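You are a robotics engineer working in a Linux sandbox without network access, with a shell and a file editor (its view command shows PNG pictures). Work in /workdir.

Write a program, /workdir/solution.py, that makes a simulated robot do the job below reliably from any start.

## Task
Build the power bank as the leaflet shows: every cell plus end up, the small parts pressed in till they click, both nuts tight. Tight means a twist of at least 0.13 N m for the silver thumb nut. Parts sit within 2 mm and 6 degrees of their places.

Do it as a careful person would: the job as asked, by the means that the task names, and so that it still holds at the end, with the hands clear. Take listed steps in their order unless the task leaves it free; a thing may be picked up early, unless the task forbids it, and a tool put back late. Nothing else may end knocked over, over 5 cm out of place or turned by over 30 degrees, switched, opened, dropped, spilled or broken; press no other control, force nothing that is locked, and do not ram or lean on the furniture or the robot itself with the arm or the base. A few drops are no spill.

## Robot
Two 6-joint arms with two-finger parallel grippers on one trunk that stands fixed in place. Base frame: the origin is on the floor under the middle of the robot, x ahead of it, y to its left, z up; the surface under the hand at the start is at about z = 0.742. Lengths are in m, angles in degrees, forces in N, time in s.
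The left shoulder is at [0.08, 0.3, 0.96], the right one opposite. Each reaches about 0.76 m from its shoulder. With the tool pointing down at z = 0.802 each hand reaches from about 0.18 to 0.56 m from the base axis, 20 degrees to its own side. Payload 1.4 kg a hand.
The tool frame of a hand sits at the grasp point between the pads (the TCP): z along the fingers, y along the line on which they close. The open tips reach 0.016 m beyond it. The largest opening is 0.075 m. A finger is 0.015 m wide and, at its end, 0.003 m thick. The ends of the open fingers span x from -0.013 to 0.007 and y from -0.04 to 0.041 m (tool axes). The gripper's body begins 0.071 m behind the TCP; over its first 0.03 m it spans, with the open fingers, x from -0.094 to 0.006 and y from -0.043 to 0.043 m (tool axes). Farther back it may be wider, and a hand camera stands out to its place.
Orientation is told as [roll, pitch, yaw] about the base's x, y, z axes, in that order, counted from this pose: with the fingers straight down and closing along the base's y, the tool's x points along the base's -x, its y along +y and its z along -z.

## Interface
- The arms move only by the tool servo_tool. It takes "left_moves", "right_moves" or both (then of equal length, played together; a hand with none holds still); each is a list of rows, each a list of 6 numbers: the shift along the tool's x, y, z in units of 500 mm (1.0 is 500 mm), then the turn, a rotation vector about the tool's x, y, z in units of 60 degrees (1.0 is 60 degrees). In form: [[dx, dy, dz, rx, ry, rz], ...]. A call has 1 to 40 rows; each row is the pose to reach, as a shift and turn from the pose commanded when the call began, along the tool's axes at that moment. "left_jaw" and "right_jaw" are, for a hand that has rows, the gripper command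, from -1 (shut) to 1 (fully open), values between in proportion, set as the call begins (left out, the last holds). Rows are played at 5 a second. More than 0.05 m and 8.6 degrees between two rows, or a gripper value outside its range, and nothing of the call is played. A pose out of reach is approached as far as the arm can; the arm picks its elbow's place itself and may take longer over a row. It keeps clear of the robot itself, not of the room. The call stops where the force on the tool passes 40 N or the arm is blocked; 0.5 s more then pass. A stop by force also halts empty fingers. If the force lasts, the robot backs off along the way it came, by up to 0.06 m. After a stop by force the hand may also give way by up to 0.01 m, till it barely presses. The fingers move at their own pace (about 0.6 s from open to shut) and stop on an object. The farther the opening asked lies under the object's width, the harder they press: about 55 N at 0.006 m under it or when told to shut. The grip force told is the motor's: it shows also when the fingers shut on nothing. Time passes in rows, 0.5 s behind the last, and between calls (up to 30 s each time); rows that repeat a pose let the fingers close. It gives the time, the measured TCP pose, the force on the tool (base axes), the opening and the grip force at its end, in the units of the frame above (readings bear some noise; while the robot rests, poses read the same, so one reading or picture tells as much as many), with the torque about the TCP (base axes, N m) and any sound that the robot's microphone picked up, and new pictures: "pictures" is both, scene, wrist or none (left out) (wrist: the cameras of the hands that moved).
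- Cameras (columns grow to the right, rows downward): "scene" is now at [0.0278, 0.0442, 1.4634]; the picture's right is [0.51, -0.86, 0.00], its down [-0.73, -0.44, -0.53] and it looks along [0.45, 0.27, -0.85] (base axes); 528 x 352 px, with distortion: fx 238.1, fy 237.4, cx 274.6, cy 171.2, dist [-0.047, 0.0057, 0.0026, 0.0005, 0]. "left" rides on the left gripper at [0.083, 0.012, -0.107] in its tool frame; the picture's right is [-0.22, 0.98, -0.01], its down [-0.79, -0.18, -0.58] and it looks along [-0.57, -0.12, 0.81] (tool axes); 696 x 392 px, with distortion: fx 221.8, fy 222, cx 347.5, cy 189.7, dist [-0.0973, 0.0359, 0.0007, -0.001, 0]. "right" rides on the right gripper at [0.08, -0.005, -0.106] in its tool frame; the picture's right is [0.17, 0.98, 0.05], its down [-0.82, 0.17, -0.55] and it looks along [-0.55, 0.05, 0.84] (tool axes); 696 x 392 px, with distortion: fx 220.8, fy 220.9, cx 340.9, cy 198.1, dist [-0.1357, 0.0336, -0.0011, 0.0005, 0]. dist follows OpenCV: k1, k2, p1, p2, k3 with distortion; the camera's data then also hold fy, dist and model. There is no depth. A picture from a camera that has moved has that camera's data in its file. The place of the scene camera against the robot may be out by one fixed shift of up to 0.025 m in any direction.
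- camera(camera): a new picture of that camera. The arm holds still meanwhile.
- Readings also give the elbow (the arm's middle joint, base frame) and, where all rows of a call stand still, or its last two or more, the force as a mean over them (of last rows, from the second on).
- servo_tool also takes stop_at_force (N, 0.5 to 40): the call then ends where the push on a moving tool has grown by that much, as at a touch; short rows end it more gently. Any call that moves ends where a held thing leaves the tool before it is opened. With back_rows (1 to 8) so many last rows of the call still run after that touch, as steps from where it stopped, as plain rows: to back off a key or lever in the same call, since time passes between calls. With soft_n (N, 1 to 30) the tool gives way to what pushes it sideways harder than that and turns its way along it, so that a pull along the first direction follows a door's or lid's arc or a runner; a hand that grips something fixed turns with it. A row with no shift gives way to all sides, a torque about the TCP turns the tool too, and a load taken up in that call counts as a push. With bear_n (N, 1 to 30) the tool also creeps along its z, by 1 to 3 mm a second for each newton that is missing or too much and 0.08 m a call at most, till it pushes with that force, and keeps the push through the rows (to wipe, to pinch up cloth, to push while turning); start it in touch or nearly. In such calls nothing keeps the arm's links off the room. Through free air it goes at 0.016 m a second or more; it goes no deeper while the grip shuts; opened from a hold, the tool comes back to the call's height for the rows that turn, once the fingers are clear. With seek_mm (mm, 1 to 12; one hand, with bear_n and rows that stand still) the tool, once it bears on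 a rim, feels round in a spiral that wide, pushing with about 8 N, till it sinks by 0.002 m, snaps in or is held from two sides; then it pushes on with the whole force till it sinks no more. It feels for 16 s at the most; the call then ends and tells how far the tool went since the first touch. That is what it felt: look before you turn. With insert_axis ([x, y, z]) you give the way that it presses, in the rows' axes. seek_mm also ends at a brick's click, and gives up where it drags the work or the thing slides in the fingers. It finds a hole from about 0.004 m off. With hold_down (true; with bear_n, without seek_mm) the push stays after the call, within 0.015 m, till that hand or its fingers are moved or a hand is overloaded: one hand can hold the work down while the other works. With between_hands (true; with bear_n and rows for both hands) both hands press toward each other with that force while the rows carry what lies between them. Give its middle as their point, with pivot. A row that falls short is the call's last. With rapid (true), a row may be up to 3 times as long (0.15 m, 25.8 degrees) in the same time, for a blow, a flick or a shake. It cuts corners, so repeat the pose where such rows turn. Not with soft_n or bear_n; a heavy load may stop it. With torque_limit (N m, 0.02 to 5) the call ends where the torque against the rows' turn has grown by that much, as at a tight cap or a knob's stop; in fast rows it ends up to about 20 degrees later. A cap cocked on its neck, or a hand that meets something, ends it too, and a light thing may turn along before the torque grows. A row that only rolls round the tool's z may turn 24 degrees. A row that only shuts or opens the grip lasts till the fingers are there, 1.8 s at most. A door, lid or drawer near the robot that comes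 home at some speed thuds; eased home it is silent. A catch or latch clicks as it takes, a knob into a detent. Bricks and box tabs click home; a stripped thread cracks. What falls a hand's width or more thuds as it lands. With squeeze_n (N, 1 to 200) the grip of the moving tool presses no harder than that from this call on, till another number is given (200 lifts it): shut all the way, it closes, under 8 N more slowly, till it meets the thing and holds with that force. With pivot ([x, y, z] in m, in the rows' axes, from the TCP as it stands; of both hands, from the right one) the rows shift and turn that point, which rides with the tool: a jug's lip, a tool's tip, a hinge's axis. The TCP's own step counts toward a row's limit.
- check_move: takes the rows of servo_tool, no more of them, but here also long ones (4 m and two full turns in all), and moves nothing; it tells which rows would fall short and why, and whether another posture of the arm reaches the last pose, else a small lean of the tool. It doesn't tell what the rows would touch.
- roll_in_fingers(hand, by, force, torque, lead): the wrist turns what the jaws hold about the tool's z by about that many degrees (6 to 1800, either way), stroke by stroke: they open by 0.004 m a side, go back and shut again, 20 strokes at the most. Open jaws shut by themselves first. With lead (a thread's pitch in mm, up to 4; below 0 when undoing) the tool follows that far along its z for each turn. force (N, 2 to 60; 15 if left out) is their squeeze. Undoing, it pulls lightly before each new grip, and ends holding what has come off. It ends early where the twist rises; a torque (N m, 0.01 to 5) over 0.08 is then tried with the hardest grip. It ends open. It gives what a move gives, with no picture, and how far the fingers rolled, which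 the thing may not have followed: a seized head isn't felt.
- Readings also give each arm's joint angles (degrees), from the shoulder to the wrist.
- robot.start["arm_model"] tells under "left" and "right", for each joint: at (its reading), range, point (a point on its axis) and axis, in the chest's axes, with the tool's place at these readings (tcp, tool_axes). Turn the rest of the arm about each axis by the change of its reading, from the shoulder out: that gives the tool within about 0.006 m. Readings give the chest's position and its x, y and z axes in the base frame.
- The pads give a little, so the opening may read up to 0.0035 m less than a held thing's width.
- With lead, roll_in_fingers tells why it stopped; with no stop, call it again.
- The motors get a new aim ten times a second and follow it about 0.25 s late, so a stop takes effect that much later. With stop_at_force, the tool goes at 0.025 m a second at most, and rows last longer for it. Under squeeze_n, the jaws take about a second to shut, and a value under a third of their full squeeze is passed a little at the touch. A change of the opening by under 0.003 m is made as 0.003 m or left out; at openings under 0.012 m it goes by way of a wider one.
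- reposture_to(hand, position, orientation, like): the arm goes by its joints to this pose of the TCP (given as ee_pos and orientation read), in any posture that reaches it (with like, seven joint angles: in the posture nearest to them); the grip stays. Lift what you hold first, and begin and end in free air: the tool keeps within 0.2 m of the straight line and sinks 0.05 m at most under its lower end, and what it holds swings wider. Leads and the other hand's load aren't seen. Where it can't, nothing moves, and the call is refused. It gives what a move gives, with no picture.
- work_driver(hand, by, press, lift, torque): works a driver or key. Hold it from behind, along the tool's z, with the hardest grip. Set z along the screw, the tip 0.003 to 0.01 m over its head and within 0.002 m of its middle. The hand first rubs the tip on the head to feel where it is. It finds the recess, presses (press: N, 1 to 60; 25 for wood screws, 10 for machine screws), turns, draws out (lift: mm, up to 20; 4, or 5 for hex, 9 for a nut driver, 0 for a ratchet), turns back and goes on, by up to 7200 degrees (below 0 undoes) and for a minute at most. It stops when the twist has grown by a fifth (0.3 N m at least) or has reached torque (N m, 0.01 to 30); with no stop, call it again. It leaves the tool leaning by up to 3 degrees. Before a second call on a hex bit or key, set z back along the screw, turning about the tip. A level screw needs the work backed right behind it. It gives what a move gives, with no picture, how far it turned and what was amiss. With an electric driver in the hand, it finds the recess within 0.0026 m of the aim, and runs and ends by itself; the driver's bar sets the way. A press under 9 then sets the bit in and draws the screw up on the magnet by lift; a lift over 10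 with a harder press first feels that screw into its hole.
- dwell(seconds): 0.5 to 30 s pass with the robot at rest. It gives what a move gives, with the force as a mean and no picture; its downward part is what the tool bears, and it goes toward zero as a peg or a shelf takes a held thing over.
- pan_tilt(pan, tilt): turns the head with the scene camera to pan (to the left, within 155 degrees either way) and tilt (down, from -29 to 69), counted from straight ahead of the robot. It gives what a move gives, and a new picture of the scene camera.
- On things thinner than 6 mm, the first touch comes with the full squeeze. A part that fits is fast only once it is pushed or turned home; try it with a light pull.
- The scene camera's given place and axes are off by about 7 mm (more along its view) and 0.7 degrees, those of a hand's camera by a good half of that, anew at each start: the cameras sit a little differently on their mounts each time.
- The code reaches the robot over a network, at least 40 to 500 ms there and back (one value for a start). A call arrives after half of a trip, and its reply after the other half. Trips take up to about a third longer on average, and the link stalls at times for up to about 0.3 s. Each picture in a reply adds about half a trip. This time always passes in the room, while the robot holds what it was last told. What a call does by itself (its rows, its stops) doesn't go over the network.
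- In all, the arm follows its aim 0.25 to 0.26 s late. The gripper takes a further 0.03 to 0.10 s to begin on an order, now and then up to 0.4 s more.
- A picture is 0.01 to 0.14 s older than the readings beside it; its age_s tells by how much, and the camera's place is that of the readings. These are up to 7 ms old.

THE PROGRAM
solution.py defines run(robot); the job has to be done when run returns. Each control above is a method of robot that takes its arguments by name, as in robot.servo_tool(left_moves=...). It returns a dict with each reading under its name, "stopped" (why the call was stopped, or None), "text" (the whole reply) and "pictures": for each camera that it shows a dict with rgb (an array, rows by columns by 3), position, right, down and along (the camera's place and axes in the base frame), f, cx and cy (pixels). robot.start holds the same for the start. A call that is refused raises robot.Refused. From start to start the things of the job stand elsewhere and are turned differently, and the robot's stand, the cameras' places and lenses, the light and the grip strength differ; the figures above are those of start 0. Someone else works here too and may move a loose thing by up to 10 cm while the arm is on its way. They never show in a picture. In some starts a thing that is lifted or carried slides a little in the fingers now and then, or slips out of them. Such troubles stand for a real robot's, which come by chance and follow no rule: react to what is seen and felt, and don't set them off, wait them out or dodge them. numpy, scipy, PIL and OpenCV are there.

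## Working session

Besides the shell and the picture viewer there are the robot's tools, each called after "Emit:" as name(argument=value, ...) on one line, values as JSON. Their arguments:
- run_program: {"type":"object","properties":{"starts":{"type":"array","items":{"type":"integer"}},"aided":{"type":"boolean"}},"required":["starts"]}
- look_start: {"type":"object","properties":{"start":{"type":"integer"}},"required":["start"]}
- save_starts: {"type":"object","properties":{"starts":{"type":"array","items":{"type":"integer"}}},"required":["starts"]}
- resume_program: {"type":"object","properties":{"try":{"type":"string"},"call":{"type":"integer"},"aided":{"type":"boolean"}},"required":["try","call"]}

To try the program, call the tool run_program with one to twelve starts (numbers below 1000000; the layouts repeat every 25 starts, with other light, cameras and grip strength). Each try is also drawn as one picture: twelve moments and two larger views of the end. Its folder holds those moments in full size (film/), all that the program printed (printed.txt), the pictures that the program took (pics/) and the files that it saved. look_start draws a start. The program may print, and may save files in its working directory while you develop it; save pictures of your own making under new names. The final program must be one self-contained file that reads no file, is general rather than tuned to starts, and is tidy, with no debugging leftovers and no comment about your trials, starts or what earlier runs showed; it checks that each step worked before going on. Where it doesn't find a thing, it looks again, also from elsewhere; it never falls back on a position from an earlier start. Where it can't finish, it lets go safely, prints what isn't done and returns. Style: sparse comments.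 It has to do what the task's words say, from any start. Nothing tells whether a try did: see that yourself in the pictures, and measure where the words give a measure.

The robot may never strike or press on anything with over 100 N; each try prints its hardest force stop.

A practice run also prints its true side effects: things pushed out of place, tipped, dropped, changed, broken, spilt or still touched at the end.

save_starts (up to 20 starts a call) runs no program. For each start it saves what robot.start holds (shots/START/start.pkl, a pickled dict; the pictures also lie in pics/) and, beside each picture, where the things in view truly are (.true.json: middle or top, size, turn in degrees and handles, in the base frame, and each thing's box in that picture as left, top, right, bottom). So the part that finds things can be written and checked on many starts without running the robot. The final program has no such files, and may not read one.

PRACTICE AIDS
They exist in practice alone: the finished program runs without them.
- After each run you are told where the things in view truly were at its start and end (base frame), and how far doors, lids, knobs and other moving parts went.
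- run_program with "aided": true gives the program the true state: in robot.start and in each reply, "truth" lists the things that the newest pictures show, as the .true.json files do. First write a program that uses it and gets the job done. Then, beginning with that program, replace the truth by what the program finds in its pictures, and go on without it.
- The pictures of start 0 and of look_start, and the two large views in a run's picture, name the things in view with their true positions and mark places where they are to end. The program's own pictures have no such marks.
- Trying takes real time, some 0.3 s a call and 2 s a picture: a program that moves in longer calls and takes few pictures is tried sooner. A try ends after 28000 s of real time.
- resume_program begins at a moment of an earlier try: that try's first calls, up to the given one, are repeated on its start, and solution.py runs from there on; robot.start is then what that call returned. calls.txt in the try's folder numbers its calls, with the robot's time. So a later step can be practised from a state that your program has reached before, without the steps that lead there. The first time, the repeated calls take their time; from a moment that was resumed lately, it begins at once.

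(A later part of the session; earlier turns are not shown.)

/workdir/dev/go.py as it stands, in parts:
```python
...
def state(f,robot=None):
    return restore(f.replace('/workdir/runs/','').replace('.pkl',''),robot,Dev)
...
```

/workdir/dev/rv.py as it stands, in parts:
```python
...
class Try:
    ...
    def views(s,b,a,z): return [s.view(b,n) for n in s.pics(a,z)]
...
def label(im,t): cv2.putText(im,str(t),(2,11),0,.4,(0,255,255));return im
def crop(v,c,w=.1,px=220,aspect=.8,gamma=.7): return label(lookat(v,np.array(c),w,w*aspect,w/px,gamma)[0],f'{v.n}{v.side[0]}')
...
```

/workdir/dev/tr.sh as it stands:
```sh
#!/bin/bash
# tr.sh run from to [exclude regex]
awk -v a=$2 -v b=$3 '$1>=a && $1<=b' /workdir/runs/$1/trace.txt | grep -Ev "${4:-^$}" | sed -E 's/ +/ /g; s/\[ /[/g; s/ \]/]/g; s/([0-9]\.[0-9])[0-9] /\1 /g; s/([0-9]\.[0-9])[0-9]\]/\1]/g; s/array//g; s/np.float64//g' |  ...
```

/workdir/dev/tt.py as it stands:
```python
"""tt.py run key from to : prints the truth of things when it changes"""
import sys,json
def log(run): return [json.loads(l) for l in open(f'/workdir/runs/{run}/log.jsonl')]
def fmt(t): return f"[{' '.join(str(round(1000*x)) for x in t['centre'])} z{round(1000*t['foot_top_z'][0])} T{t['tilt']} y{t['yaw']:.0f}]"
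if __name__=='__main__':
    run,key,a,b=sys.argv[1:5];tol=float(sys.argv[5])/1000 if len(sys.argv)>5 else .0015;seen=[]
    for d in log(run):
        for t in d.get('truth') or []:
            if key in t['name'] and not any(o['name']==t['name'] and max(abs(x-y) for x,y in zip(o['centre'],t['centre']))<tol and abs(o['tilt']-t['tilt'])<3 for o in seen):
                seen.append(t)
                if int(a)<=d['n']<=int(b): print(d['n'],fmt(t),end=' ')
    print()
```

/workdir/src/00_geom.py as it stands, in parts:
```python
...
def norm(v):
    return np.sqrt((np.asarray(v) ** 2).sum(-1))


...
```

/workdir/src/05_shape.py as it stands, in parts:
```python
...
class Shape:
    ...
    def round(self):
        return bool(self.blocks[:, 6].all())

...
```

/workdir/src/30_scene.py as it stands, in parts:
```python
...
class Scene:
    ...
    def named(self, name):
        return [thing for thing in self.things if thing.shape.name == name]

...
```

```bash
cd /workdir && W=130 dev/tr.sh 046_start19 46 330 'miss|trim|lies|refine' | head -90
```

```text
52 review port block [483.6 -130.7 741.8] -1 0.23
52 TROUBLE the port block was not what it seemed
52 ADV 0 contact plate t 124 cpu 55
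61 review nut [389.5 187.6 740.0] 1 0.5
61 ADV 0 contact plate t 168 cpu 57
68 review nut [409.5 79.3 739.9] 1 0.57
68 ADV 0 contact plate t 197 cpu 61
81 found [(port block, 29), (port block, 29)]
81 found [(port block, 38), (port block, 27)]
81 ADV 0 contact plate t 254 cpu 71
88 review port block [594.5 -94.7 739.4] 1 0.14
88 TROUBLE the port block was not what it seemed
88 ADV 0 contact plate t 293 cpu 74
97 found [(port block, 49), (port block, 18)]
97 ADV 0 contact plate t 327 cpu 80
102 review port block [687.1 52.7 742.7] 1 0.58
102 SPECIAL [charge board]
102 plan charge board [546.3 76.8 748.3] left 2.5 30
104 seen [0.1 -0.2 0.0] 0.3 0.6 29
112 seen [0.2 -1.3 -0.2] 0.3 0.6 10
114 gap 33.300000000000004 33.9
115 gauge [0.2 0.3 0.8 1.1 0.8 -1.8] [26] 0.4 None
118 gauge [2.0 -0.0 -0.0 -0.7 -0.4 0.1] [32, 26] 0.6 None
120 gauge [3.0 -0.0 -0.4 -1.5 -0.3 0.0] [33, 26] 0.6 None
122 SPECIAL [port block]
122 plan port block [687.1 52.7 742.7] None inf None
122 TROUBLE no hand can take the port block
122 ADV 0 port block t 390 cpu 114
129 review port block [686.9 52.6 742.9] 1 0.57
129 SPECIAL [port block]
129 plan port block [686.9 52.6 742.9] None inf None
129 TROUBLE no hand can take the port block
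129 ADV 0 port block t 443 cpu 146
136 review port block [687.2 53.3 742.7] 1 0.62
136 SPECIAL [port block]
136 plan port block [687.2 53.3 742.7] None inf None
136 TROUBLE no hand can take the port block
136 ADV 0 nut t 498 cpu 177
141 review port block [687.1 52.5 742.9] 1 0.54
141 ADV 0 sleeve t 541 cpu 180
141 plan sleeve [316.8 300.2 766.9] left 0.9 20
143 seen [0.5 -0.2 0.5] 0.1 0.8 97
145 seen [0.1 0.4 0.4] 0.2 0.9 63
147 gap 50.7 50.8
148 gauge [-0.0 0.3 0.3 0.2 0.0 -0.1] [24] 0.9 None
148 ADV 0 sleeve t 564 cpu 181
155 gauge [-0.5 -1.0 -1.1 -0.7 0.3 -0.4] [50, 41] 0.8 (([0.27, -0.01, -0.0]), 0.88, [101, 123], (0.19))
161 depth [-0.4 0.8 -4.8 0.5 -0.0 0.0] [-5.2 -0.3 -0.5]
164 gauge [-0.2 0.6 -0.1 0.7 0.1 -0.3] [49, 40] 0.7 (([0.02, -0.02, -0.1]), 0.89, [104, 162], (0.2))
170 depth [-0.3 3.4 -6.5 1.1 0.2 0.0] [1.8 0.4 -0.5]
172 depth [0. 3.2 -2.6 0.8 0.2 -0.0] [-2.1 -0.5 -0.3]
175 gauge [0.7 0.2 -2.7 -0.2 -0.2 0.0] [55, 44] 0.8 (([-0.11, 0.17, 0.1]), 0.62, [102, 158], (0.23))
185 depth [-0.2 -0.2 -1.4 -0.1 0.2 -0.0] [-0.7 -0.8 1.]
188 depth [-0.8 1.2 -0.8 0.1 0.3 -0.1] [-4. -1.1 -0.9]
189 gauge [-0.3 0.1 0.0 0.2 0.3 -0.1] [61] 0.8 (([0.38, 0.21, 0.2]), 0.7, [101, 159], (0.23))
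197 depth [-0.6 0.9 -3.8 0.2 0.2 -0.2] [-4.2 -0.2 -0.7]
203 inspect sleeve [0.1 0.3 0.0 0.1 -0.4 0.1] [60, 56, 48] 0.6 0.82
203 ADV 0 sleeve t 683 cpu 185
203 ADV 1 top plate t 683 cpu 185
203 plan top plate [583.1 241.3 749.0] left 2.5 15
209 seen [0.2 0.4 0.0] 0.5 0.8 67
213 seen [-0.0 0.3 0.2] 0.5 0.8 32
215 gap 50.4 50.8
216 gauge [0.4 0.4 -0.1 -0.3 -0.0 -0.3] [56] 0.8 None
216 ADV 1 top plate t 728 cpu 187
222 gauge [0.3 0.0 -0.2 0. -0.1 -0.0] [56] 0.8 (([-0.16, -0. , 0.3]), 0.64, [219, 214], (0.25))
228 depth [0.1 -0.2 -3.2 -0.2 -0. -0.2] [-1.5 0.5 0.3]
234 inspect top plate [0.3 0.0 0.1 0.2 0.0 0.1] [68, 65, 55] 0.6 0.83
234 ADV 1 top plate t 762 cpu 188
234 ADV 2 button t 762 cpu 188
234 plan button [523.5 -18.9 743.9] left 1.5 25
240 seen [1.3 -0.5 -0.5] 0.5 0.8 298
246 seen [1.0 -0.4 -0.2] 0.5 0.8 211
248 gap 11.1 11.6
249 gauge [0.8 0.1 0.4 0.0 -0.7 0.3] [39] 0.6 None
255 gauge [-2.8 0.4 1.7 0.3 3.0 -0.7] [45, 38] 0.7 (([0.37, 0.11, 0.1]), 0.85, [26, 32], (0.21))
266 STOP stopped in row 3 (left hand): it sank and bears again, or is held from two sides; the commanded pose is now the measured 
267 SEEK time: 844.6|left_ee_pos: [0.4967, 0.2709, 0.8472]|left_orientation: [1.7, -27.5, -72.2]|left_force: [0.2, 0.0, 0.2]|left_
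269 TRIAL seek 28 [0.8 0.0 -0.2] [0.8 0.6 -5.3] [-0.3 0.7 -0.1]
272 gauge [0.3 0.5 3.7 -0.4 -1.2 0.4] [20, 15] 0.4 (([0.1 , 0.44, 0.5]), 0.37, [20, 15], (0.21))
285 TRIAL h1 25 [-1.1 1.2 -1.4] [0.2 1.3 -2.1] [3.1 1.1 4.4]
288 gauge [-0.6 0.3 4. 0.1 1.2 0.6] [24, 20] 0.5 (([0.04, 0.68, 0.0]), 0.46, [21, 11], (0.21))
316 TRIAL h3 30 [-0.1 2.7 7.5] [2.6 4.9 6.3] [-2.4 2. 8.4]
319 gauge [0.8 0.2 0.6 -0.4 -3.9 -0.5] [15, 11] 0.4 (([0.55, 1.06, 1.0]), 0.37, [26, 33], (0.69))
330 TRIAL plain 23 [1.9 1.1 3.0] [-0.0 -1.0 -4.8] [-1.2 0.2 0.4]
```

```bash
cd /workdir && dev/r <<'E'
t=Try('046.19');b=t.state(234)
ims=[crop(v,b.scene.holder.middle+[0,0,.04],.2,300) for v in t.views(b,232,234)+t.views(b,253,255)]
b=t.state(129);p=b.scene.named('port block')[0]
ims+=[crop(v,p.middle,.25,340) for v in t.views(b,123,129)]
out(ims)
print([(x,(x.middle/MM).round()) for x in b.scene.things+b.scene.boards if norm(x.middle-p.middle)<.3],p.T.round(2))
E
```

```text
[(holder, array([493., 246., 788.])), (jig, array([493., 246., 742.])), (button, array([524., -19., 744.])), (dome, array([487., -64., 747.])), (nut, array([410.,  79., 740.])), (port block, array([687.,  53., 743.])), (contact plate, array([613.,  57., 749.])), (charge board, array([549.,  75., 748.])), (top plate, array([583., 241., 749.])), (lamp chip, array([557., -62., 748.])), (leaflet, array([865., 284., 800.]))] [[-0.18 -0.98  0.03  0.69]
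 [ 0.96 -0.18 -0.19  0.05]
 [ 0.2  -0.01  0.98  0.74]
 [ 0.    0.    0.    1.  ]]
```

View /workdir/v/a.png

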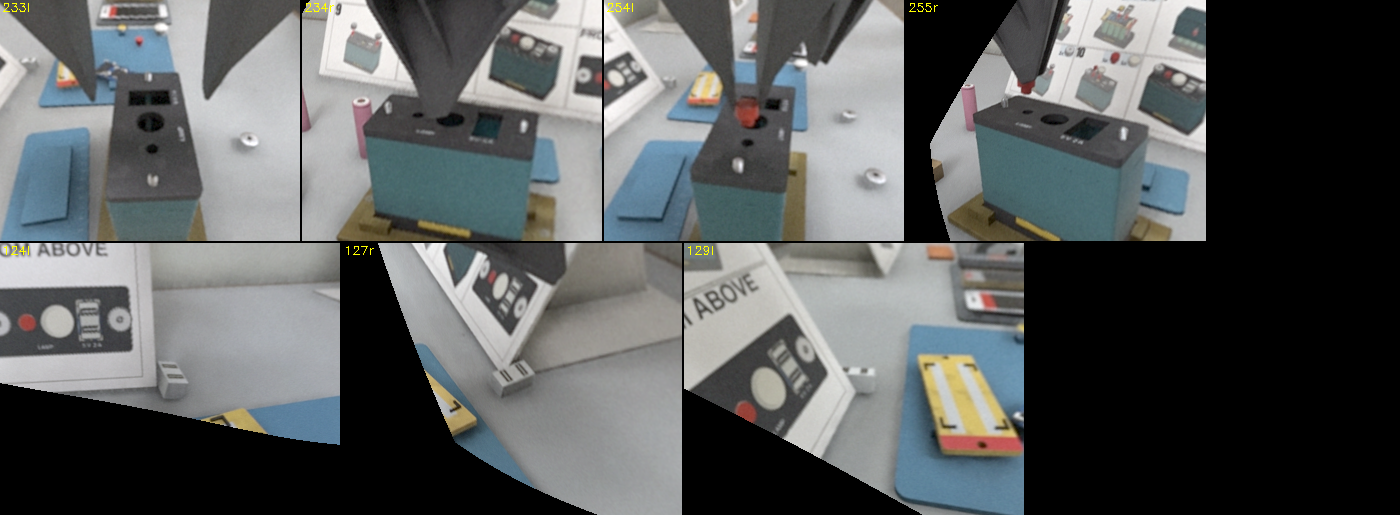

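```bash
cd /workdir && for s in 5 6 10 12; do echo "== $s"; W=115 dev/tr.sh 046_start$s 46 900 'miss|trim|lies|refine|ADV|found|seen|review|TRIAL|gauge.*\(\(|SEEK|sank|depth|plan' | head -32; done
```

```text
== 5
60 SPECIAL [contact plate]
60 coax contact plate right 19.3 [0. 0. 0. -0. 0. 25.] [23.3 70.8 59.4 11.2 -10.8 -100.6] 40
79 SPECIAL [contact plate]
79 coax contact plate right 15.4 [0. 0. 0. 0. 0. 65.] [20.7 71.8 71.4 -21.4 -16.7 -75.5] 60
96 SPECIAL [contact plate]
96 coax contact plate left 19.6 [0. 0. 0. 0. 0. -25.] [-26.6 75.6 49.6 15.9 8.5 98.1] 40
115 SPECIAL [charge board]
115 coax charge board right 5.8 [0. 0. 0. 0. 0. 25.] [22.4 66.0 63.7 21.3 5.9 98.8] 30
135 SPECIAL [charge board]
135 coax charge board left 10.1 [0. 0. 0. -0. 0. -65.] [-30.3 68.5 57.1 15.4 -6.5 -7.8] 40
153 TROUBLE the charge board was not what it seemed
171 TROUBLE the charge board was not what it seemed
187 TROUBLE the charge board was not what it seemed
204 TROUBLE the charge board was not what it seemed
220 TROUBLE the charge board was not what it seemed
252 gap 51.7 50.5
253 gauge [-0.9 -0.3 -0.2 0.4 0.7 0.2] [30] 0.3 None
260 gauge [-1.6 2.0 -0.4 0.8 0.4 -1.1] [45, 35] 0.4 (([-0.01, 0.04, -0.]), 0.9, [97, 134], (0.19))
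267 gauge [0.7 0.4 0.2 -0. -0.6 -2.9] [54, 42] 0.7 (([-0.03, 0.16, -0.3]), 0.92, [97, 181], (0.21))
276 gauge [-0.6 -1.3 0.0 -0.9 0.4 -0.1] [63] 0.8 (([-0.03, 0.01, -0.1]), 0.78, [94, 160], (0.23))
291 inspect sleeve [-0.2 -0.4 0.0 -0.7 0.3 0.0] [67, 59, 49] 0.6 0.8
304 gap 50.0 50.5
305 gauge [0.6 0.2 1.3 0.3 0.2 0.4] [63] 0.7 None
308 gauge [2.7 -0.8 -0.5 0.4 -0.1 -0.7] [55] 0.6 (([-0.28, 0.12, 0.5]), 0.83, [166, 166], (0.21))
319 gauge [3.7 1.1 -0.4 -0.4 -0.1 0.0] [65] 0.8 (([0.31, 0.01, -0.1]), 0.82, [165, 164], (0.21))
328 press 5 [-1.5 -1.2 2.2] 
329 press 10 [-4.5 -0.4 11.3] 
335 inspect top plate [1.7 0.3 0.6 -0.2 0.0 0.0] [65, 62, 52] 0.6 0.88
353 gap 0.0 11.5
355 TROUBLE the button was not caught well
370 coax button right 10.2 [72.2 -0.6 69.1 0. 0. 0.] [29.5 82.0 43.7 -0.0 -8.8 60.2] 55
388 coax button left 4.7 [30.5 -0.7 25.7 0. 0. 0.] [-36.2 71.7 49.0 48.1 -16.3 103.2] 20
== 6
68 SPECIAL [contact plate]
68 coax contact plate right 9.7 [0. 0. 0. -0. -0. -45.] [23.3 60.6 74.0 7.3 -10.8 -100.5] 40
91 SPECIAL [contact plate]
91 coax contact plate right 8.2 [0. 0. 0. 0. -0. -45.] [25.8 62.3 71.8 7.0 -3.0 -90.8] 40
110 SPECIAL [contact plate]
110 coax contact plate right 8.1 [0. 0. 0. -0. 0. -45.] [23.5 62.4 70.7 8.7 -10.8 -100.3] 40
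127 SPECIAL [contact plate]
127 coax contact plate right 7.8 [0. 0. 0. -0. 0. -45.] [23.6 63.1 69.8 9.2 -10.7 -100.2] 40
149 SPECIAL [contact plate]
149 coax contact plate right 8.3 [0. 0. 0. 0. 0. -45.] [23.2 61.7 76.2 -1. -12.1 -99.4] 45
169 SPECIAL [contact plate]
169 coax contact plate right 8.0 [0. 0. 0. -0. 0. -45.] [23.6 62.2 75.3 -0.4 -11.9 -99.5] 45
186 SPECIAL [nut]
186 TROUBLE no hand can take the nut
192 SPECIAL [nut]
192 TROUBLE no hand can take the nut
198 SPECIAL [nut]
198 TROUBLE no hand can take the nut
210 gap 51.3 50.1
211 gauge [-0.3 0.9 1.3 1.8 -0.0 -2.7] [30] 0.4 None
218 gauge [0.9 -0. 0.0 -1.1 -1.0 -2.2] [55] 0.7 (([0.16, -0.23, -0.1]), 0.8, [126, 215], (0.22))
228 gauge [-0.1 -0.0 0.0 -0.0 -0.0 0.0] [59] 0.7 (([0.01, 0.02, -0.0]), 0.81, [127, 212], (0.22))
237 gauge [-0.0 -0.1 0.0 -0.1 -0.0 -0.0] [56] 0.7 (([-0.04, 0.07, -0.0]), 0.83, [128, 211], (0.23))
246 gauge [-0.1 -0.1 -0.2 -0.0 0.1 0.1] [56] 0.7 (([0.09, 0. , -0.0]), 0.72, [123, 206], (0.27))
262 inspect sleeve [-0.0 -0.9 -0. -0.8 0.2 -0.5] [52, 49, 42] 0.5 0.72
262 shunt top plate left 9.2 [340. 40. 748.2] 1.0
279 gap 49.599999999999994 50.1
280 gauge [-2.1 -0.6 0.6 -0.2 -0.1 0.3] [55] 0.8 None
286 gauge [-2.2 0.0 -0.3 -0.0 0.1 -0.2] [61] 0.9 None
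288 gauge [-2.1 -0.1 -0.3 -0.1 0.2 0.0] [63] 0.9 None
301 gap 49.5 50.1
302 gauge [0.0 0.3 0.0 -0.2 0.0 -0.1] [65] 0.9 None
== 10
59 SPECIAL [contact plate]
59 coax contact plate right 7.0 [0. 0. 0. 0. -0. 45.] [15.8 58.7 72.9 9.4 -2.5 -3.2] 40
76 SPECIAL [contact plate]
76 shunt contact plate right 13.3 [420. -100. 740.9] 1.0
81 TROUBLE the contact plate has moved
88 SPECIAL [contact plate]
88 shunt contact plate right 15.0 [420. -60. 740.9] 1.0
93 TROUBLE the contact plate has moved
99 SPECIAL [contact plate]
99 shunt contact plate right 14.1 [400. -100. 740.9] 1.0
101 TROUBLE the contact plate has moved
108 SPECIAL [contact plate]
108 shunt contact plate right 13.6 [380. 200. 740.9] 1.0
113 TROUBLE the contact plate has moved
121 SPECIAL [contact plate]
121 shunt contact plate right 14.6 [300. 60. 740.9] 1.0
125 TROUBLE the contact plate has moved
133 SPECIAL [dome]
133 coax dome right 7.6 [-29.8 3.1 0.8 0. 0. 0.] [20.6 76.0 45.7 15.6 -13.7 -101.7] 45
153 SPECIAL [dome]
153 coax dome right 7.0 [-19.9 1.3 0.6 0. 0. 0.] [21.2 73.0 52.3 12.2 -13.3 -101.5] 45
179 gap 50.5 50.9
180 gauge [-0.6 -0.8 0.1 -0.2 -0.1 -0.1] [57] 0.6 None
186 gauge [-0.3 0.2 0.2 0.3 0.3 0.1] [55, 44] 0.6 (([-0.05, 0.24, 0.0]), 0.82, [158, 206], (0.22))
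195 gauge [0.3 0.2 -0.0 0.0 -0.9 -0.4] [56] 0.6 (([0.11, 0.07, -0.0]), 0.82, [157, 214], (0.23))
206 gauge [0.5 0.5 0.1 0.4 0.6 -0.1] [51, 42] 0.7 (([-0.73, -0. , -0.3]), 0.54, [156, 205], (0.26))
218 inspect sleeve [-0.2 -0.3 -0.6 -0.2 -0.2 0.0] [57, 52, 44] 0.5 0.79
218 shunt top plate left 9.9 [300. 0. 740.9] 1.0
235 gap 50.7 50.9
236 gauge [-0.0 0.3 0.2 0. 0.4 0.1] [57] 0.7 None
241 gauge [-0.4 0.0 0.5 -0.2 -0.1 -0.0] [63] 0.7 None
243 gauge [-0.0 -0.0 0.1 0.1 0.1 0.2] [56] 0.6 None
== 12
58 SPECIAL [contact plate]
64 gap 41.4 42.4
65 gauge [-0.6 1.0 1.2 0.7 -0.1 -1.0] [28] 0.4 None
68 gauge [-4.7 -0.2 -0.6 -0.8 -0.0 2.0] [39, 35] 0.7 None
70 gauge [-8.3 -0.8 -1.0 -0.7 0.7 1.6] [36, 31] 0.7 None
78 gap 51.3 52.0
79 gauge [0.4 -1.0 0.2 -0.1 -0.0 -0.0] [61] 0.8 None
85 gauge [0.1 0.2 -0.0 -0.1 -0.1 -0.6] [65] 0.8 (([0.03, 0.19, -0.0]), 0.89, [34, 189], (0.24))
95 gauge [-0.0 0.1 0.3 -0.0 -0.0 -0.3] [66] 0.7 (([-0.1 , 0.01, -0.0]), 0.91, [34, 179], (0.25))
106 gauge [-0.1 0.1 -0.3 -0.0 0.2 -0.1] [63] 0.9 (([-0.02, -0.13, 0.0]), 0.85, [35, 162], (0.28))
118 gauge [0.1 -0.0 0.1 -0.0 -0.1 0.0] [66] 0.8 (([0.19, -0.02, 0.1]), 0.85, [34, 160], (0.28))
130 gauge [0.2 0.1 0.1 0.0 -0.1 -0.0] [66] 0.9 (([-0.06, 0.04, 0.1]), 0.86, [34, 161], (0.28))
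144 gauge [1.4 -0.6 0.7 -0.1 -1.5 0.8] [59] 0.7 (([0.31, -0.47, 0.1]), 0.71, [32, 202], (0.29))
156 gauge [0.6 0.0 0.5 0.0 -0.5 -0.0] [59] 0.7 (([-0.13, -0.07, -0.]), 0.71, [32, 200], (0.29))
170 gauge [0.1 0.1 0.2 0.1 -0.1 0.0] [57] 0.7 (([0.03, -0.03, 0.0]), 0.71, [32, 199], (0.29))
185 gauge [1.5 -0.7 -0.9 -0.2 -0.3 -0.5] [62] 0.7 (([0.36, 0.61, -0.4]), 0.88, [30, 171], (0.29))
199 gauge [1.3 -0.4 0.5 -0.1 -0.9 0.1] [64] 0.7 (([-0.01, 0.02, -0.2]), 0.91, [30, 168], (0.29))
220 gauge [-1.5 1.2 1.5 0.7 -0. 0.7] [54, 43] 0.8 None
222 gauge [-1.5 1.3 1.5 0.7 0.0 0.6] [48, 44] 0.8 None
233 gap 51.3 52.0
234 gauge [0.2 0.5 0.6 0.4 0.3 -0.8] [53] 0.7 None
239 gauge [-0.3 -1.4 0.8 -0.8 0.9 0.7] [55, 45] 0.6 (([-0.72, -0.74, 0.1]), 0.85, [112, 207], (0.24))
248 gauge [0.0 0. -0.3 0.1 -0.2 0.1] [55] 0.6 (([0.54, -0.13, 0.1]), 0.8, [112, 204], (0.26))
257 gauge [-1.2 0.3 -0.7 0.2 0.9 0.0] [53, 43] 0.7 (([-0.22, -0.11, 0.3]), 0.74, [115, 199], (0.3))
271 inspect sleeve [-0.0 -0.1 -0.1 0.6 -0.2 -0.3] [60, 55, 47] 0.6 0.81
271 coax top plate right 8.1 [0. 0. 0. 0. 0. 25.] [19.5 61.5 72.3 2.7 -7.6 -7.3] 45
291 shunt top plate left 10.3 [500. 140. 735.3] 1.0
307 gap 50.9 52.0
308 gauge [-0.8 -1.4 0.8 -0.3 -0.2 0.0] [54] 0.8 None
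309 STOP stopped in row 11 (left hand): the held thing left the tool; the commanded pose is now the measured one 
310 TROUBLE the top plate slipped out of the fingers
327 shunt top plate left 11.8 [400. 0. 735.3] 1.0
```

```bash
cd /workdir && W=130 dev/tr.sh 046_start6 68 127 'lies|refine|ADV'; python dev/tt.py 046_start6 contact 46 190 1; python dev/tt.py 046_start10 contact 46 135 1;  python dev/tt.py 046_start5 contact 46 135 1; sed -n 95,167p src/00_geom.py
```

```text
68 review nut [753.1 -53.5 754.1] 1 0.36
68 SPECIAL [contact plate]
68 plan contact plate [677.8 -87.7 763.5] None inf None
68 coax contact plate right 9.7 [0. 0. 0. -0. -0. -45.] [23.3 60.6 74.0 7.3 -10.8 -100.5] 40
72 miss [-1.5 2.1 -0.5] 2.2 25
74 miss [1.5 -0.7 3.4] 1.4 24
76 miss [-2.3 1.8 -1.5] 2.5 27
78 miss [-0.1 -1.5 -2.2] 1.3 22
91 review contact plate [678.8 -87.2 762.9] 1 0.6
91 SPECIAL [contact plate]
91 plan contact plate [678.8 -87.2 762.9] None inf None
91 coax contact plate right 8.2 [0. 0. 0. 0. -0. -45.] [25.8 62.3 71.8 7.0 -3.0 -90.8] 40
97 miss [-1.0 1.8 -0.1] 1.7 32
99 miss [-1.2 0.3 -0.4] 1.1 31
110 review contact plate [681.3 -86.6 762.7] 1 0.68
110 SPECIAL [contact plate]
110 plan contact plate [681.3 -86.6 762.7] None inf None
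110 coax contact plate right 8.1 [0. 0. 0. -0. 0. -45.] [23.5 62.4 70.7 8.7 -10.8 -100.3] 40
115 miss [-1.9 1.2 -0.8] 1.9 17
117 miss [0.8 0.1 0.6] 0.7 18
127 review contact plate [682.1 -86.5 762.6] 1 0.65
127 SPECIAL [contact plate]
127 plan contact plate [682.1 -86.5 762.6] None inf None
127 coax contact plate right 7.8 [0. 0. 0. -0. 0. -45.] [23.6 63.1 69.8 9.2 -10.7 -100.2] 40
81 [687 -88 761 z758 T0 y100] 102 [689 -87 761 z758 T0 y97] 120 [690 -88 761 z758 T0 y96] 139 [690 -87 761 z758 T0 y93] 178 [691 -87 761 z758 T0 y90] 
68 [649 -65 758 z756 T0 y113] 69 [653 -64 762 z745 T20 y119] 70 [652 -64 758 z756 T0 y120] 
71 [713 -17 746 z743 T0 y-76] 88 [717 -16 746 z740 T7 y-64] 89 [717 -16 746 z743 T0 y-64] 107 [693 -17 747 z742 T2 y-130] 126 [694 -18 747 z742 T3 y-130] 


def wrap(angle, period=2 * np.pi):
    return (angle + period / 2) % period - period / 2


def heading(T):
    return np.arctan2(T[1, 0], T[0, 0])


def tool_axes(yaw, tilt, roll=0.0):
    """Fingers down, leaned by tilt away from the camera towards the direction yaw."""
    return rot(2, yaw) @ rot(0, roll) @ rot(1, np.pi - np.asarray(tilt))


# ---------------------------------------------------------------- arm kinematics

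UPPER, FORE, CRANK = 0.264, np.hypot(0.245, 0.06), np.arctan2(0.06, 0.245)
SHOULDER, WRIST = 0.02, 0.074
HAND = np.array([0.044, 0.0, 0.1663])


def chain(base, q):
    """Tool pose, and a point and the axis of every joint."""
    Z = rot(2, q[0])
    slopes = q[1], q[1] + q[2] - CRANK, q[1] + q[2] + q[3]
    points = [base, base + SHOULDER * Z[:, 0]]
    for length, slope in zip((UPPER, FORE, WRIST), slopes):
        points.append(points[-1] + length * (np.sin(slope) * Z[:, 0] + np.cos(slope) * UP))
    W = Z @ rot(1, slopes[2]) @ rot(0, q[4])
    R = W @ rot(2, q[5])
    axes = [UP, Z[:, 1], Z[:, 1], Z[:, 1], W[:, 0], W[:, 2]]
    return pose(R, points[-1] + R @ HAND), np.array(points + points[-1:]), np.array(axes)


def forward(base, q):
    return chain(base, q)[0]


def jacobian(base, q, point=None):
    T, points, axes = chain(base, q)
    return np.c_[np.cross(axes, (T[:3, 3] if point is None else point) - points), axes].T


def inverse(base, T):
    """Joint angles for tool poses; out of reach, the elbow is straight."""
    R = T[..., :3, :3]
    W = T[..., :3, 3] - R @ HAND - base
    q1 = np.arctan2(W[..., 1], W[..., 0])
    M = rot(2, -q1) @ R
    q5 = -np.arcsin(np.clip(M[..., 1, 2], -1, 1))
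    q6 = np.arctan2(M[..., 1, 0], M[..., 1, 1])
    slope = np.arctan2(M[..., 0, 2], M[..., 2, 2]) % (2 * np.pi)
    r = np.hypot(W[..., 0], W[..., 1]) - SHOULDER - WRIST * np.sin(slope)
    z = W[..., 2] - WRIST * np.cos(slope)
    c = (r * r + z * z - UPPER ** 2 - FORE ** 2) / (2 * UPPER * FORE)
    bend = np.arccos(np.clip(c, -1, 1))
    q2 = np.arctan2(r, z) - np.arctan2(FORE * np.sin(bend), UPPER + FORE * np.cos(bend))
    return np.stack([q1, q2, bend + CRANK, slope - q2 - bend - CRANK, q5, q6], -1)


def joint_room(q):
    low, high = DEG * np.array([[-100, -60, 22, -88, -88, -118], [100, 118, 154, 88, 88, 118]])
    return (np.minimum(q - low, high - q) * [1, 1, 0.5, 1, 1, 1]).min(-1)


def gravity_torque(base, q):
    T, P, axes = chain(base, q)
    centres = np.array([(P[1] + P[2]) / 2, (P[2] + P[3]) / 2, P[4], P[4] + 0.03 * axes[5],
                        apply(T, [-0.035, 0, -0.09])])
    weights = -9.81 * np.array([1.47, 0.98, 0.47, 0.4, 0.7]) * (np.arange(1, 6) >= np.arange(6)[:, None])
    levers = weights @ centres - weights.sum(1)[:, None] * P
    return (np.cross(levers, UP) * axes).sum(1)
```

```bash
cd /workdir && W=100 dev/tr.sh 046_start10 76 126 'lies|refine|ADV|SPEC|plan'; dev/r <<'E'
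t=Try('046.10');b=t.state(81);p=b.scene.named('contact plate')[0]
vs=t.views(b,77,93)
ims=[]
for v in vs: ims.append(label(cv2.resize(v.rgb[...,::-1].copy(),None,fx=.66,fy=.66),f'{v.n} {v.support:.0f}')[...,::-1])
out(ims)
E
sed -n 1,200p src/20_map.py | grep -n "def \|class "
```

```text
76 review contact plate [643.3 -86.6 755.3] 1 0.67
76 shunt contact plate right 13.3 [420. -100. 740.9] 1.0
81 seen [10.8 9.3 3.1] 0.4 0.3 0
81 TROUBLE the contact plate has moved
88 review contact plate [643.4 -87.0 756.2] 1 0.68
88 shunt contact plate right 15.0 [420. -60. 740.9] 1.0
93 seen [10.4 12.4 1.9] 0.4 0.2 1
93 TROUBLE the contact plate has moved
99 review contact plate [643.2 -86.8 755.6] 1 0.44
99 shunt contact plate right 14.1 [400. -100. 740.9] 1.0
101 seen [7.0 3.1 0.2] 0.5 0.5 37
101 TROUBLE the contact plate has moved
108 review contact plate [643.7 -86.6 755.5] 1 0.71
108 shunt contact plate right 13.6 [380. 200. 740.9] 1.0
113 seen [8.9 11.0 2.] 0.5 0.3 1
113 TROUBLE the contact plate has moved
121 review contact plate [643.7 -87.1 755.7] 1 0.7
121 shunt contact plate right 14.6 [300. 60. 740.9] 1.0
125 seen [8.3 11.2 1.8] 0.5 0.3 1
125 TROUBLE the contact plate has moved
8:def standardise(values):
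13:def reprojection(T, points, rays):
22:def block_rows(blocks, columns, count):
27:def adjust(views, points, sightings, tolerances):
64:def table_features(view, level):
83:def rough_alignment(views):
108:class Landmarks:
113:    def __init__(self):
117:    def keep(self, chosen):
121:    def extend(self, view, others, normal, depths):
151:    def comparable(self, view, zoom, angle):
159:    def match(self, view, reach=0):
166:        def seen(at):
180:    def refine(self, views):
190:    def place(self, view):
```

View /workdir/v/a.png

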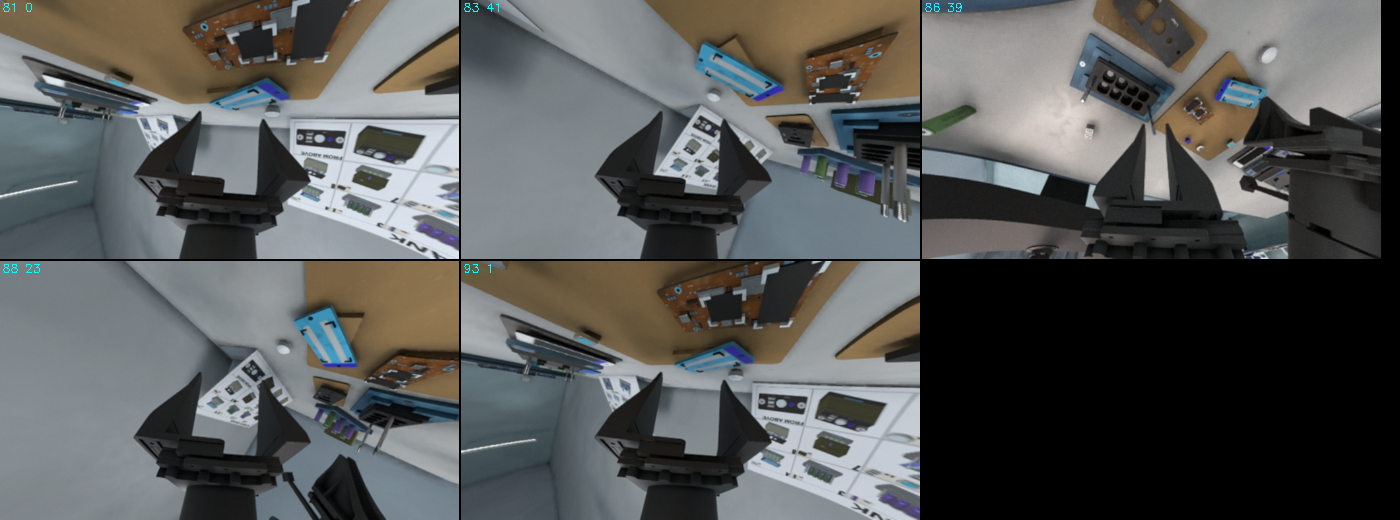

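```bash
cd /workdir && cat src/25_fit.py; sed -n 151,214p src/20_map.py
```

```text
# ---------------------------------------------------------------- fitting shapes to pictures

def nudges(twists):
    return pose(Rotation.from_rotvec(twists[:, 3:]).as_matrix(), twists[:, :3])


def blockers(view, thing, others):
    """The solids of all that may stand between the camera and the thing."""
    sight, planes = thing.middle - view.eye, [view.hands]
    for other in others:
        along = np.clip((other.middle - view.eye) @ sight / (sight @ sight), 0, 1)
        if other is not thing and norm(view.eye + along * sight - other.middle) < other.radius + along * thing.radius:
            planes.append(other.shape.planes(other.T) - [0, 0, 0, 0.3 * MM])
    return np.concatenate(planes)


def outline(view, thing, others):
    """The edge points that the view should show, in the thing's frame, with their directions and weights."""
    points, tangents, weights = thing.shape.edges_seen(thing.T, view.eye)
    world = apply(thing.T, points)
    k = (view.room(view.project(world)) > 1) & ~hidden(view.eye, world, blockers(view, thing, others))
    return points[k], tangents[k], weights[k]


def across(view, T, points, tangents):
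    uv = view.project(apply(T, points))
    along = unit(view.project(apply(T, points + 0.2 * MM * tangents)) - uv)
    return uv, along[..., ::-1] * [1, -1]


def edge_offsets(view, T, points, tangents, reach):
    """For each edge point: its pixel, the normal there, and how far along it the picture's edge lies."""
    uv, normals = across(view, T, points, tangents)
    along, steps = normals[:, ::-1] * [1, -1], np.arange(-reach - 1, reach + 1.1, 0.5)
    taps = uv[:, None, None] + steps[:, None, None] * normals[:, None, None] + [[-1], [0], [1]] * along[:, None, None]
    colours = sample(view.tone, taps, cv2.INTER_CUBIC)
    profile = colours.mean(2)
    slope = norm(profile[:, 2:] - profile[:, :-2])
    before, peak, after, steps = slope[:, :-2], slope[:, 1:-1], slope[:, 2:], steps[2:-2]
    contrast = peak / (profile[:, 2:-2].mean(2) + 0.25)
    valid = (peak > before) & (peak >= after) & (contrast > 0.03)
    valid &= peak > 0.7 * norm(colours[:, 2:-2, 2] - colours[:, 2:-2, 0])
    # A picture's edge belongs to the nearest of the shape's edges.
    apart = points - points[:, None]
    lengthwise = (apart * tangents[:, None]).sum(-1)
    gaps = uv @ normals.T - (uv * normals).sum(1)
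    beside = ((abs(uv @ along.T - (uv * along).sum(1)) < 2.5).T & (abs(normals @ normals.T) > 0.9)
              & (norm(apart) ** 2 - lengthwise ** 2 > (0.9 * MM) ** 2))
    left, right = (np.where(beside & (side * gaps.T > 0), side * gaps.T, 99).min(1, initial=99) for side in (-1, 1))
    merit = valid * contrast / (contrast + 0.1) * np.exp(-(steps / reach) ** 2)
    merit *= (steps > -left[:, None] / 2) & (steps < right[:, None] / 2)
    k = np.arange(len(uv)), merit.argmax(1)
    found = steps[k[1]] + 0.25 * (after[k] - before[k]) / np.maximum(2 * peak[k] - after[k] - before[k], 1e-6)
    sureness = (merit[k] > 0) * contrast[k] / (contrast[k] + 0.06)
    return uv, normals, np.where(merit[k] > 0, found, 0), sureness, np.clip(np.minimum(left, right) / 2 - 0.8, 0.05, 1)


def fit(things, views, others=(), reaches=(3, 2, 1.5), loose_views=False, rescale=False):
    """Moves the things, and the views if they are loose, within their doubt till the edges agree."""
    bodies = list(things) + (list(views) if loose_views else [])
    starts, size = [body.T for body in bodies], 6 * len(bodies)
    prior = linalg.block_diag(*[np.linalg.inv(body.cov) for body in bodies], 1e3 if rescale else 1e14)
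    for reach in reaches:
        groups = []
        for thing, view in itertools.product(things, views):
            points, tangents, weights = outline(view, thing, {*others, *things})
            if len(points) > 3:
                uv, normals, found, sureness, plain = edge_offsets(view, thing.T, points, tangents, reach)
                groups.append((thing, view, points / thing.shape.scale, uv + normals * found[:, None], normals,
                               weights * plain, sureness))
        for _ in range(3):
            H = prior.copy()
            g = prior @ np.r_[np.concatenate([offset(start, body.T) for start, body in zip(starts, bodies)]), 0]
            tally = {thing: np.array([0, 1e-9]) for thing in things}
            for thing, view, points, goals, normals, weights, sureness in groups:
                world = apply(thing.T, points * thing.shape.scale)
                error = ((view.project(world) - goals) * normals).sum(1)
                pull = (view.slopes(world, MM * np.eye(3)) @ normals[..., None])[..., 0] / MM
                J = np.zeros((len(error), size + 1))
                J[:, -1] = (pull * (world - thing.T[:3, 3])).sum(1)
                for body, sign in ((thing, 1), (view, -1))[:1 + loose_views]:
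                    own, k = sign * pull @ body.T[:3, :3], 6 * bodies.index(body)
                    J[:, k:k + 6] = np.c_[own, np.cross(apply(inv(body.T), world), own)]
                w = weights * sureness / (1 + (3 * error / reach) ** 2)
                w /= 0.25 ** 2 * (1 + w.sum() / 40)
                H, g = H + (J.T * w) @ J, g + (J.T * w) @ error
                tally[thing] += (weights * (sureness > 0) * (abs(error) < 0.8)).sum(), weights.sum()
            step = -np.linalg.solve(H, g)
            for body, twist in zip(bodies, step[:size].reshape(-1, 6)):
                body.T = body.T @ nudge(twist)
            for shape in {thing.shape for thing in things} if rescale else ():
                shape.scale *= 1 + step[-1]
    for k, thing in enumerate(things):
        thing.agreement, thing.seen = tally[thing][0] / tally[thing][1], tally[thing][1]
        thing.scatter = np.sqrt(np.diag(np.linalg.inv(H))[6 * k:6 * k + 6])


def likeness(thing, views, others, colour_weight=0.8):
    """A function that rates poses near the thing's present one by edges and colours."""
    sights = []
    for view in views:
        planes, spots = blockers(view, thing, others), {}
        for colour, points in thing.shape.spots_seen(thing.T, view.eye).items():
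            world = apply(thing.T, points)
            shown = (view.room(view.project(world)) > 0) & ~hidden(view.eye, world, planes)
            if shown.any():
                spots[colour] = points[shown]
        points, tangents, weights = outline(view, thing, others)
        few = np.s_[::len(points) // 90 + 1]
        sights.append((view, points[few], tangents[few], weights[few] ** 2, spots))

    def rate(poses, slack):
        edges, total, colours = np.zeros(len(poses)), 8.0, collections.defaultdict(list)
        for view, points, tangents, weights, spots in sights:
            uv, normals = across(view, poses, points, tangents)
            x, y = normals[..., 0], normals[..., 1]
            field = sample(view.edge_field(slack * view.lens.f[0] / norm(thing.middle - view.eye)), uv)
            edges += np.clip(field[..., 0] * (x * x - y * y) + field[..., 1] * 2 * x * y, 0, 1) @ weights
            total += weights.sum()
            for colour, points in spots.items():
                colours[colour].append(view.shows(colour, view.project(apply(poses, points))))
        shares = [(shown.sum(1) + 1) / (shown.shape[1] + 1.3) for shown in map(np.hstack, colours.values())] or [0]
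        return edges / total * (1 - colour_weight * (1 - np.prod(shares, axis=0) ** (1 / len(shares))))

    return rate


def search(thing, views, others=(), count=200, colour_weight=0.8):
    """Finds the best pose within the thing's doubt, from coarse to fine, and returns its rating."""
    rate, root = likeness(thing, views, others, colour_weight), np.linalg.cholesky(thing.cov)
    slack = max(norm(root[:3]).max(), 0.7 * thing.radius * norm(root[3:]).max())
    best, spread = np.zeros((1, 6)), 1.0
    while True:
        trials = np.r_[best, best[RANDOM.integers(len(best), size=count)] + spread * RANDOM.normal(size=(count, 6))]
        ratings = rate(thing.T @ nudges(trials @ root.T), 0.6 * slack * spread)
        best = trials[np.argsort(0.003 * norm(trials) ** 2 - ratings)[:count // 20]]
        spread *= 0.55
        if slack * spread < 0.3 * MM:
            break
    thing.T = thing.T @ nudge(root @ best[0])
    return rate(thing.T[None], 0)[0]


def best_views(views, thing, count):
    box = apply(thing.T, corners(*thing.shape.bounds()))
    worth = np.array([(view.room(view.project(box)) > 0).mean() ** 2 * view.lens.f[0] / norm(view.eye - thing.middle)
                      for view in views])
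    ways, chosen = unit(np.array([view.eye for view in views]) - thing.middle), []
    while len(chosen) < count and worth.max() > 0:
        chosen.append(views[worth.argmax()])
        worth = worth * np.minimum(norm(ways - ways[worth.argmax()]) / 0.6, 1) ** 0.3
    return chosen


def polarity(cell, views, others):
    """Votes for the cell's top being its plus end, which has a reddish spot in a white ring; the other end is plain."""
    shifts, votes = np.array(list(itertools.product(np.arange(-2, 2.1, 0.8), repeat=3))) * [1, 1, 2], 0.0
    for view, end in itertools.product(views, (1, -1)):
        pattern = np.r_[1.2 * compass(4), 5.7 * compass(8)] + (32.5 + 32.5 * end) * UP
        disc, discs = (apply(cell.T, cell.shape.scale * (pattern + by)) for by in (0, shifts[:, None]))
        size = end * unit(view.eye - disc[0]) @ cell.T[:3, 2] * view.lens.f[0] * MM / norm(view.eye - disc[0])
        if size > 0.42 and view.room(view.project(disc)).all() and not hidden(view.eye, disc, blockers(view, cell, others)).any():
            tint = np.log(sample(view.tone, view.project(discs)) + 0.06) @ [1, -1.5, 0]
            votes += end * size * np.clip(10 * (tint[:, :4].mean(1) - tint[:, 4:].max(1)).max() - 1.7, -1, 2)
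    return votes
    def comparable(self, view, zoom, angle):
        uv, warp = view.project(self.points), view.slopes(self.points, self.axes)
        stretch = np.linalg.svd(warp, compute_uv=False)
        turn = norm(unit(self.origins - self.points) - unit(view.eye - self.points))
        k = np.flatnonzero((view.room(uv) > 2 + 5 * stretch[:, 0]) & (stretch[:, 0] < zoom) & (stretch[:, 1] > 0.5)
                           & (turn < angle))
        return k, uv[k], warp[k], stretch[k].mean(1)

    def match(self, view, reach=0):
        """The landmarks that the view shows, with their pixels and the uncertainty of these."""
        k, start, warp, zoom = self.comparable(view, 3.5, 65 * DEG)
        blurs = view.grey(), view.grey(1.3), view.grey(2.2)
        stack, level = np.concatenate(blurs), np.digitize(zoom, (1.4, 2.2))[:, None] * [0, len(view.rgb)]
        grid, (patch, gradients) = PATCH @ warp.astype("f"), np.split(self.patches[k], [1], axis=1)

        def seen(at):
            return standardise(sample(stack, (at + level).astype("f")[:, None] + grid))

        shifts = 2.0 * np.array(list(itertools.product(range(-reach, reach + 1), repeat=2)))
        uv = start + shifts[np.argmax([(seen(start + d) * patch[:, 0]).sum(1) for d in shifts], axis=0)]
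        softness = np.linalg.inv(gradients @ np.swapaxes(gradients, 1, 2) + 1e-4 * np.eye(2))
        for _ in range(7):
            step = (patch - seen(uv)[:, None]) @ np.swapaxes(gradients, 1, 2) @ softness
            uv = uv + (np.clip(step, -1, 1) @ warp)[:, 0]
        likeness = (seen(uv) * patch[:, 0]).sum(1)
        good = (likeness > 0.92) & (norm(uv - start) < 3 + 2 * reach)
        cov = np.swapaxes(warp, 1, 2) @ softness @ warp * (0.1 * (1.01 - likeness))[:, None, None] + 0.02 * np.eye(2)
        return k[good], uv[good], cov[good]

    def refine(self, views):
        found = [self.match(view) for view in views]
        seen_in = np.concatenate([np.full(len(k), i) for i, (k, _, _) in enumerate(found)])
        seen = np.concatenate([k for k, _, _ in found])
        rays = np.concatenate([view.lens.rays(uv) for view, (_, uv, _) in zip(views, found)])
        self.points, self.scatter, pixels = adjust(views, self.points, (seen_in, seen, rays), (1, 0.5, 0.3, 0.3))
        close, total = (np.bincount(seen, w, len(self.points)) for w in (pixels < 0.5, None))
        self.keep((close >= 3) & (close >= 0.7 * total))
        trace("refine", len(self.points), len(seen), np.percentile(pixels, [50, 90]), np.bincount(seen_in).min())

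    def place(self, view):
        """Sets the view's pose, and lets its arm's calibration learn from it."""
        c = view.calibration
        expected, G, play = c.camera(view.q)
        prior = np.linalg.inv(play + G @ c.cov @ G.T)
        view.T = expected
        for reach, tolerances in ((2, (12, 6, 3, 2)), (0, (2, 1.5, 1.5))):
            k, uv, cov = self.match(view, reach)
            points = self.points[k]
            J = np.swapaxes(view.slopes(points, MM * view.T[:3, :3].T), 1, 2) / MM
            by_point = J @ view.T[:3, :3].T
            whiten = np.linalg.inv(np.linalg.cholesky(cov + by_point @ self.scatter[k] @ np.swapaxes(by_point, 1, 2)))
            J = whiten @ np.concatenate([-J, J @ skew(apply(inv(view.T), points))], 2)
            for tolerance in tolerances:
                error = (whiten @ (view.project(points) - uv)[..., None])[..., 0]
                weight = 1 / (1 + (norm(error) / tolerance) ** 2)
                A = (J * weight[:, None, None]).reshape(-1, 6)
                pull = A.T @ (error * weight[:, None]).ravel() + prior @ offset(expected, view.T)
                view.cov = np.linalg.inv(A.T @ A + prior)
                view.T = view.T @ nudge(-view.cov @ pull)
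        view.support = weight.sum()
        if norm(view.q - c.last_lesson) > 8 * DEG:
            gain = c.cov @ G.T @ prior
            c.values = c.values + gain @ offset(expected, view.T)
            c.cov, c.last_lesson = c.cov - gain @ (G @ c.cov - view.cov @ gain.T), view.q
```

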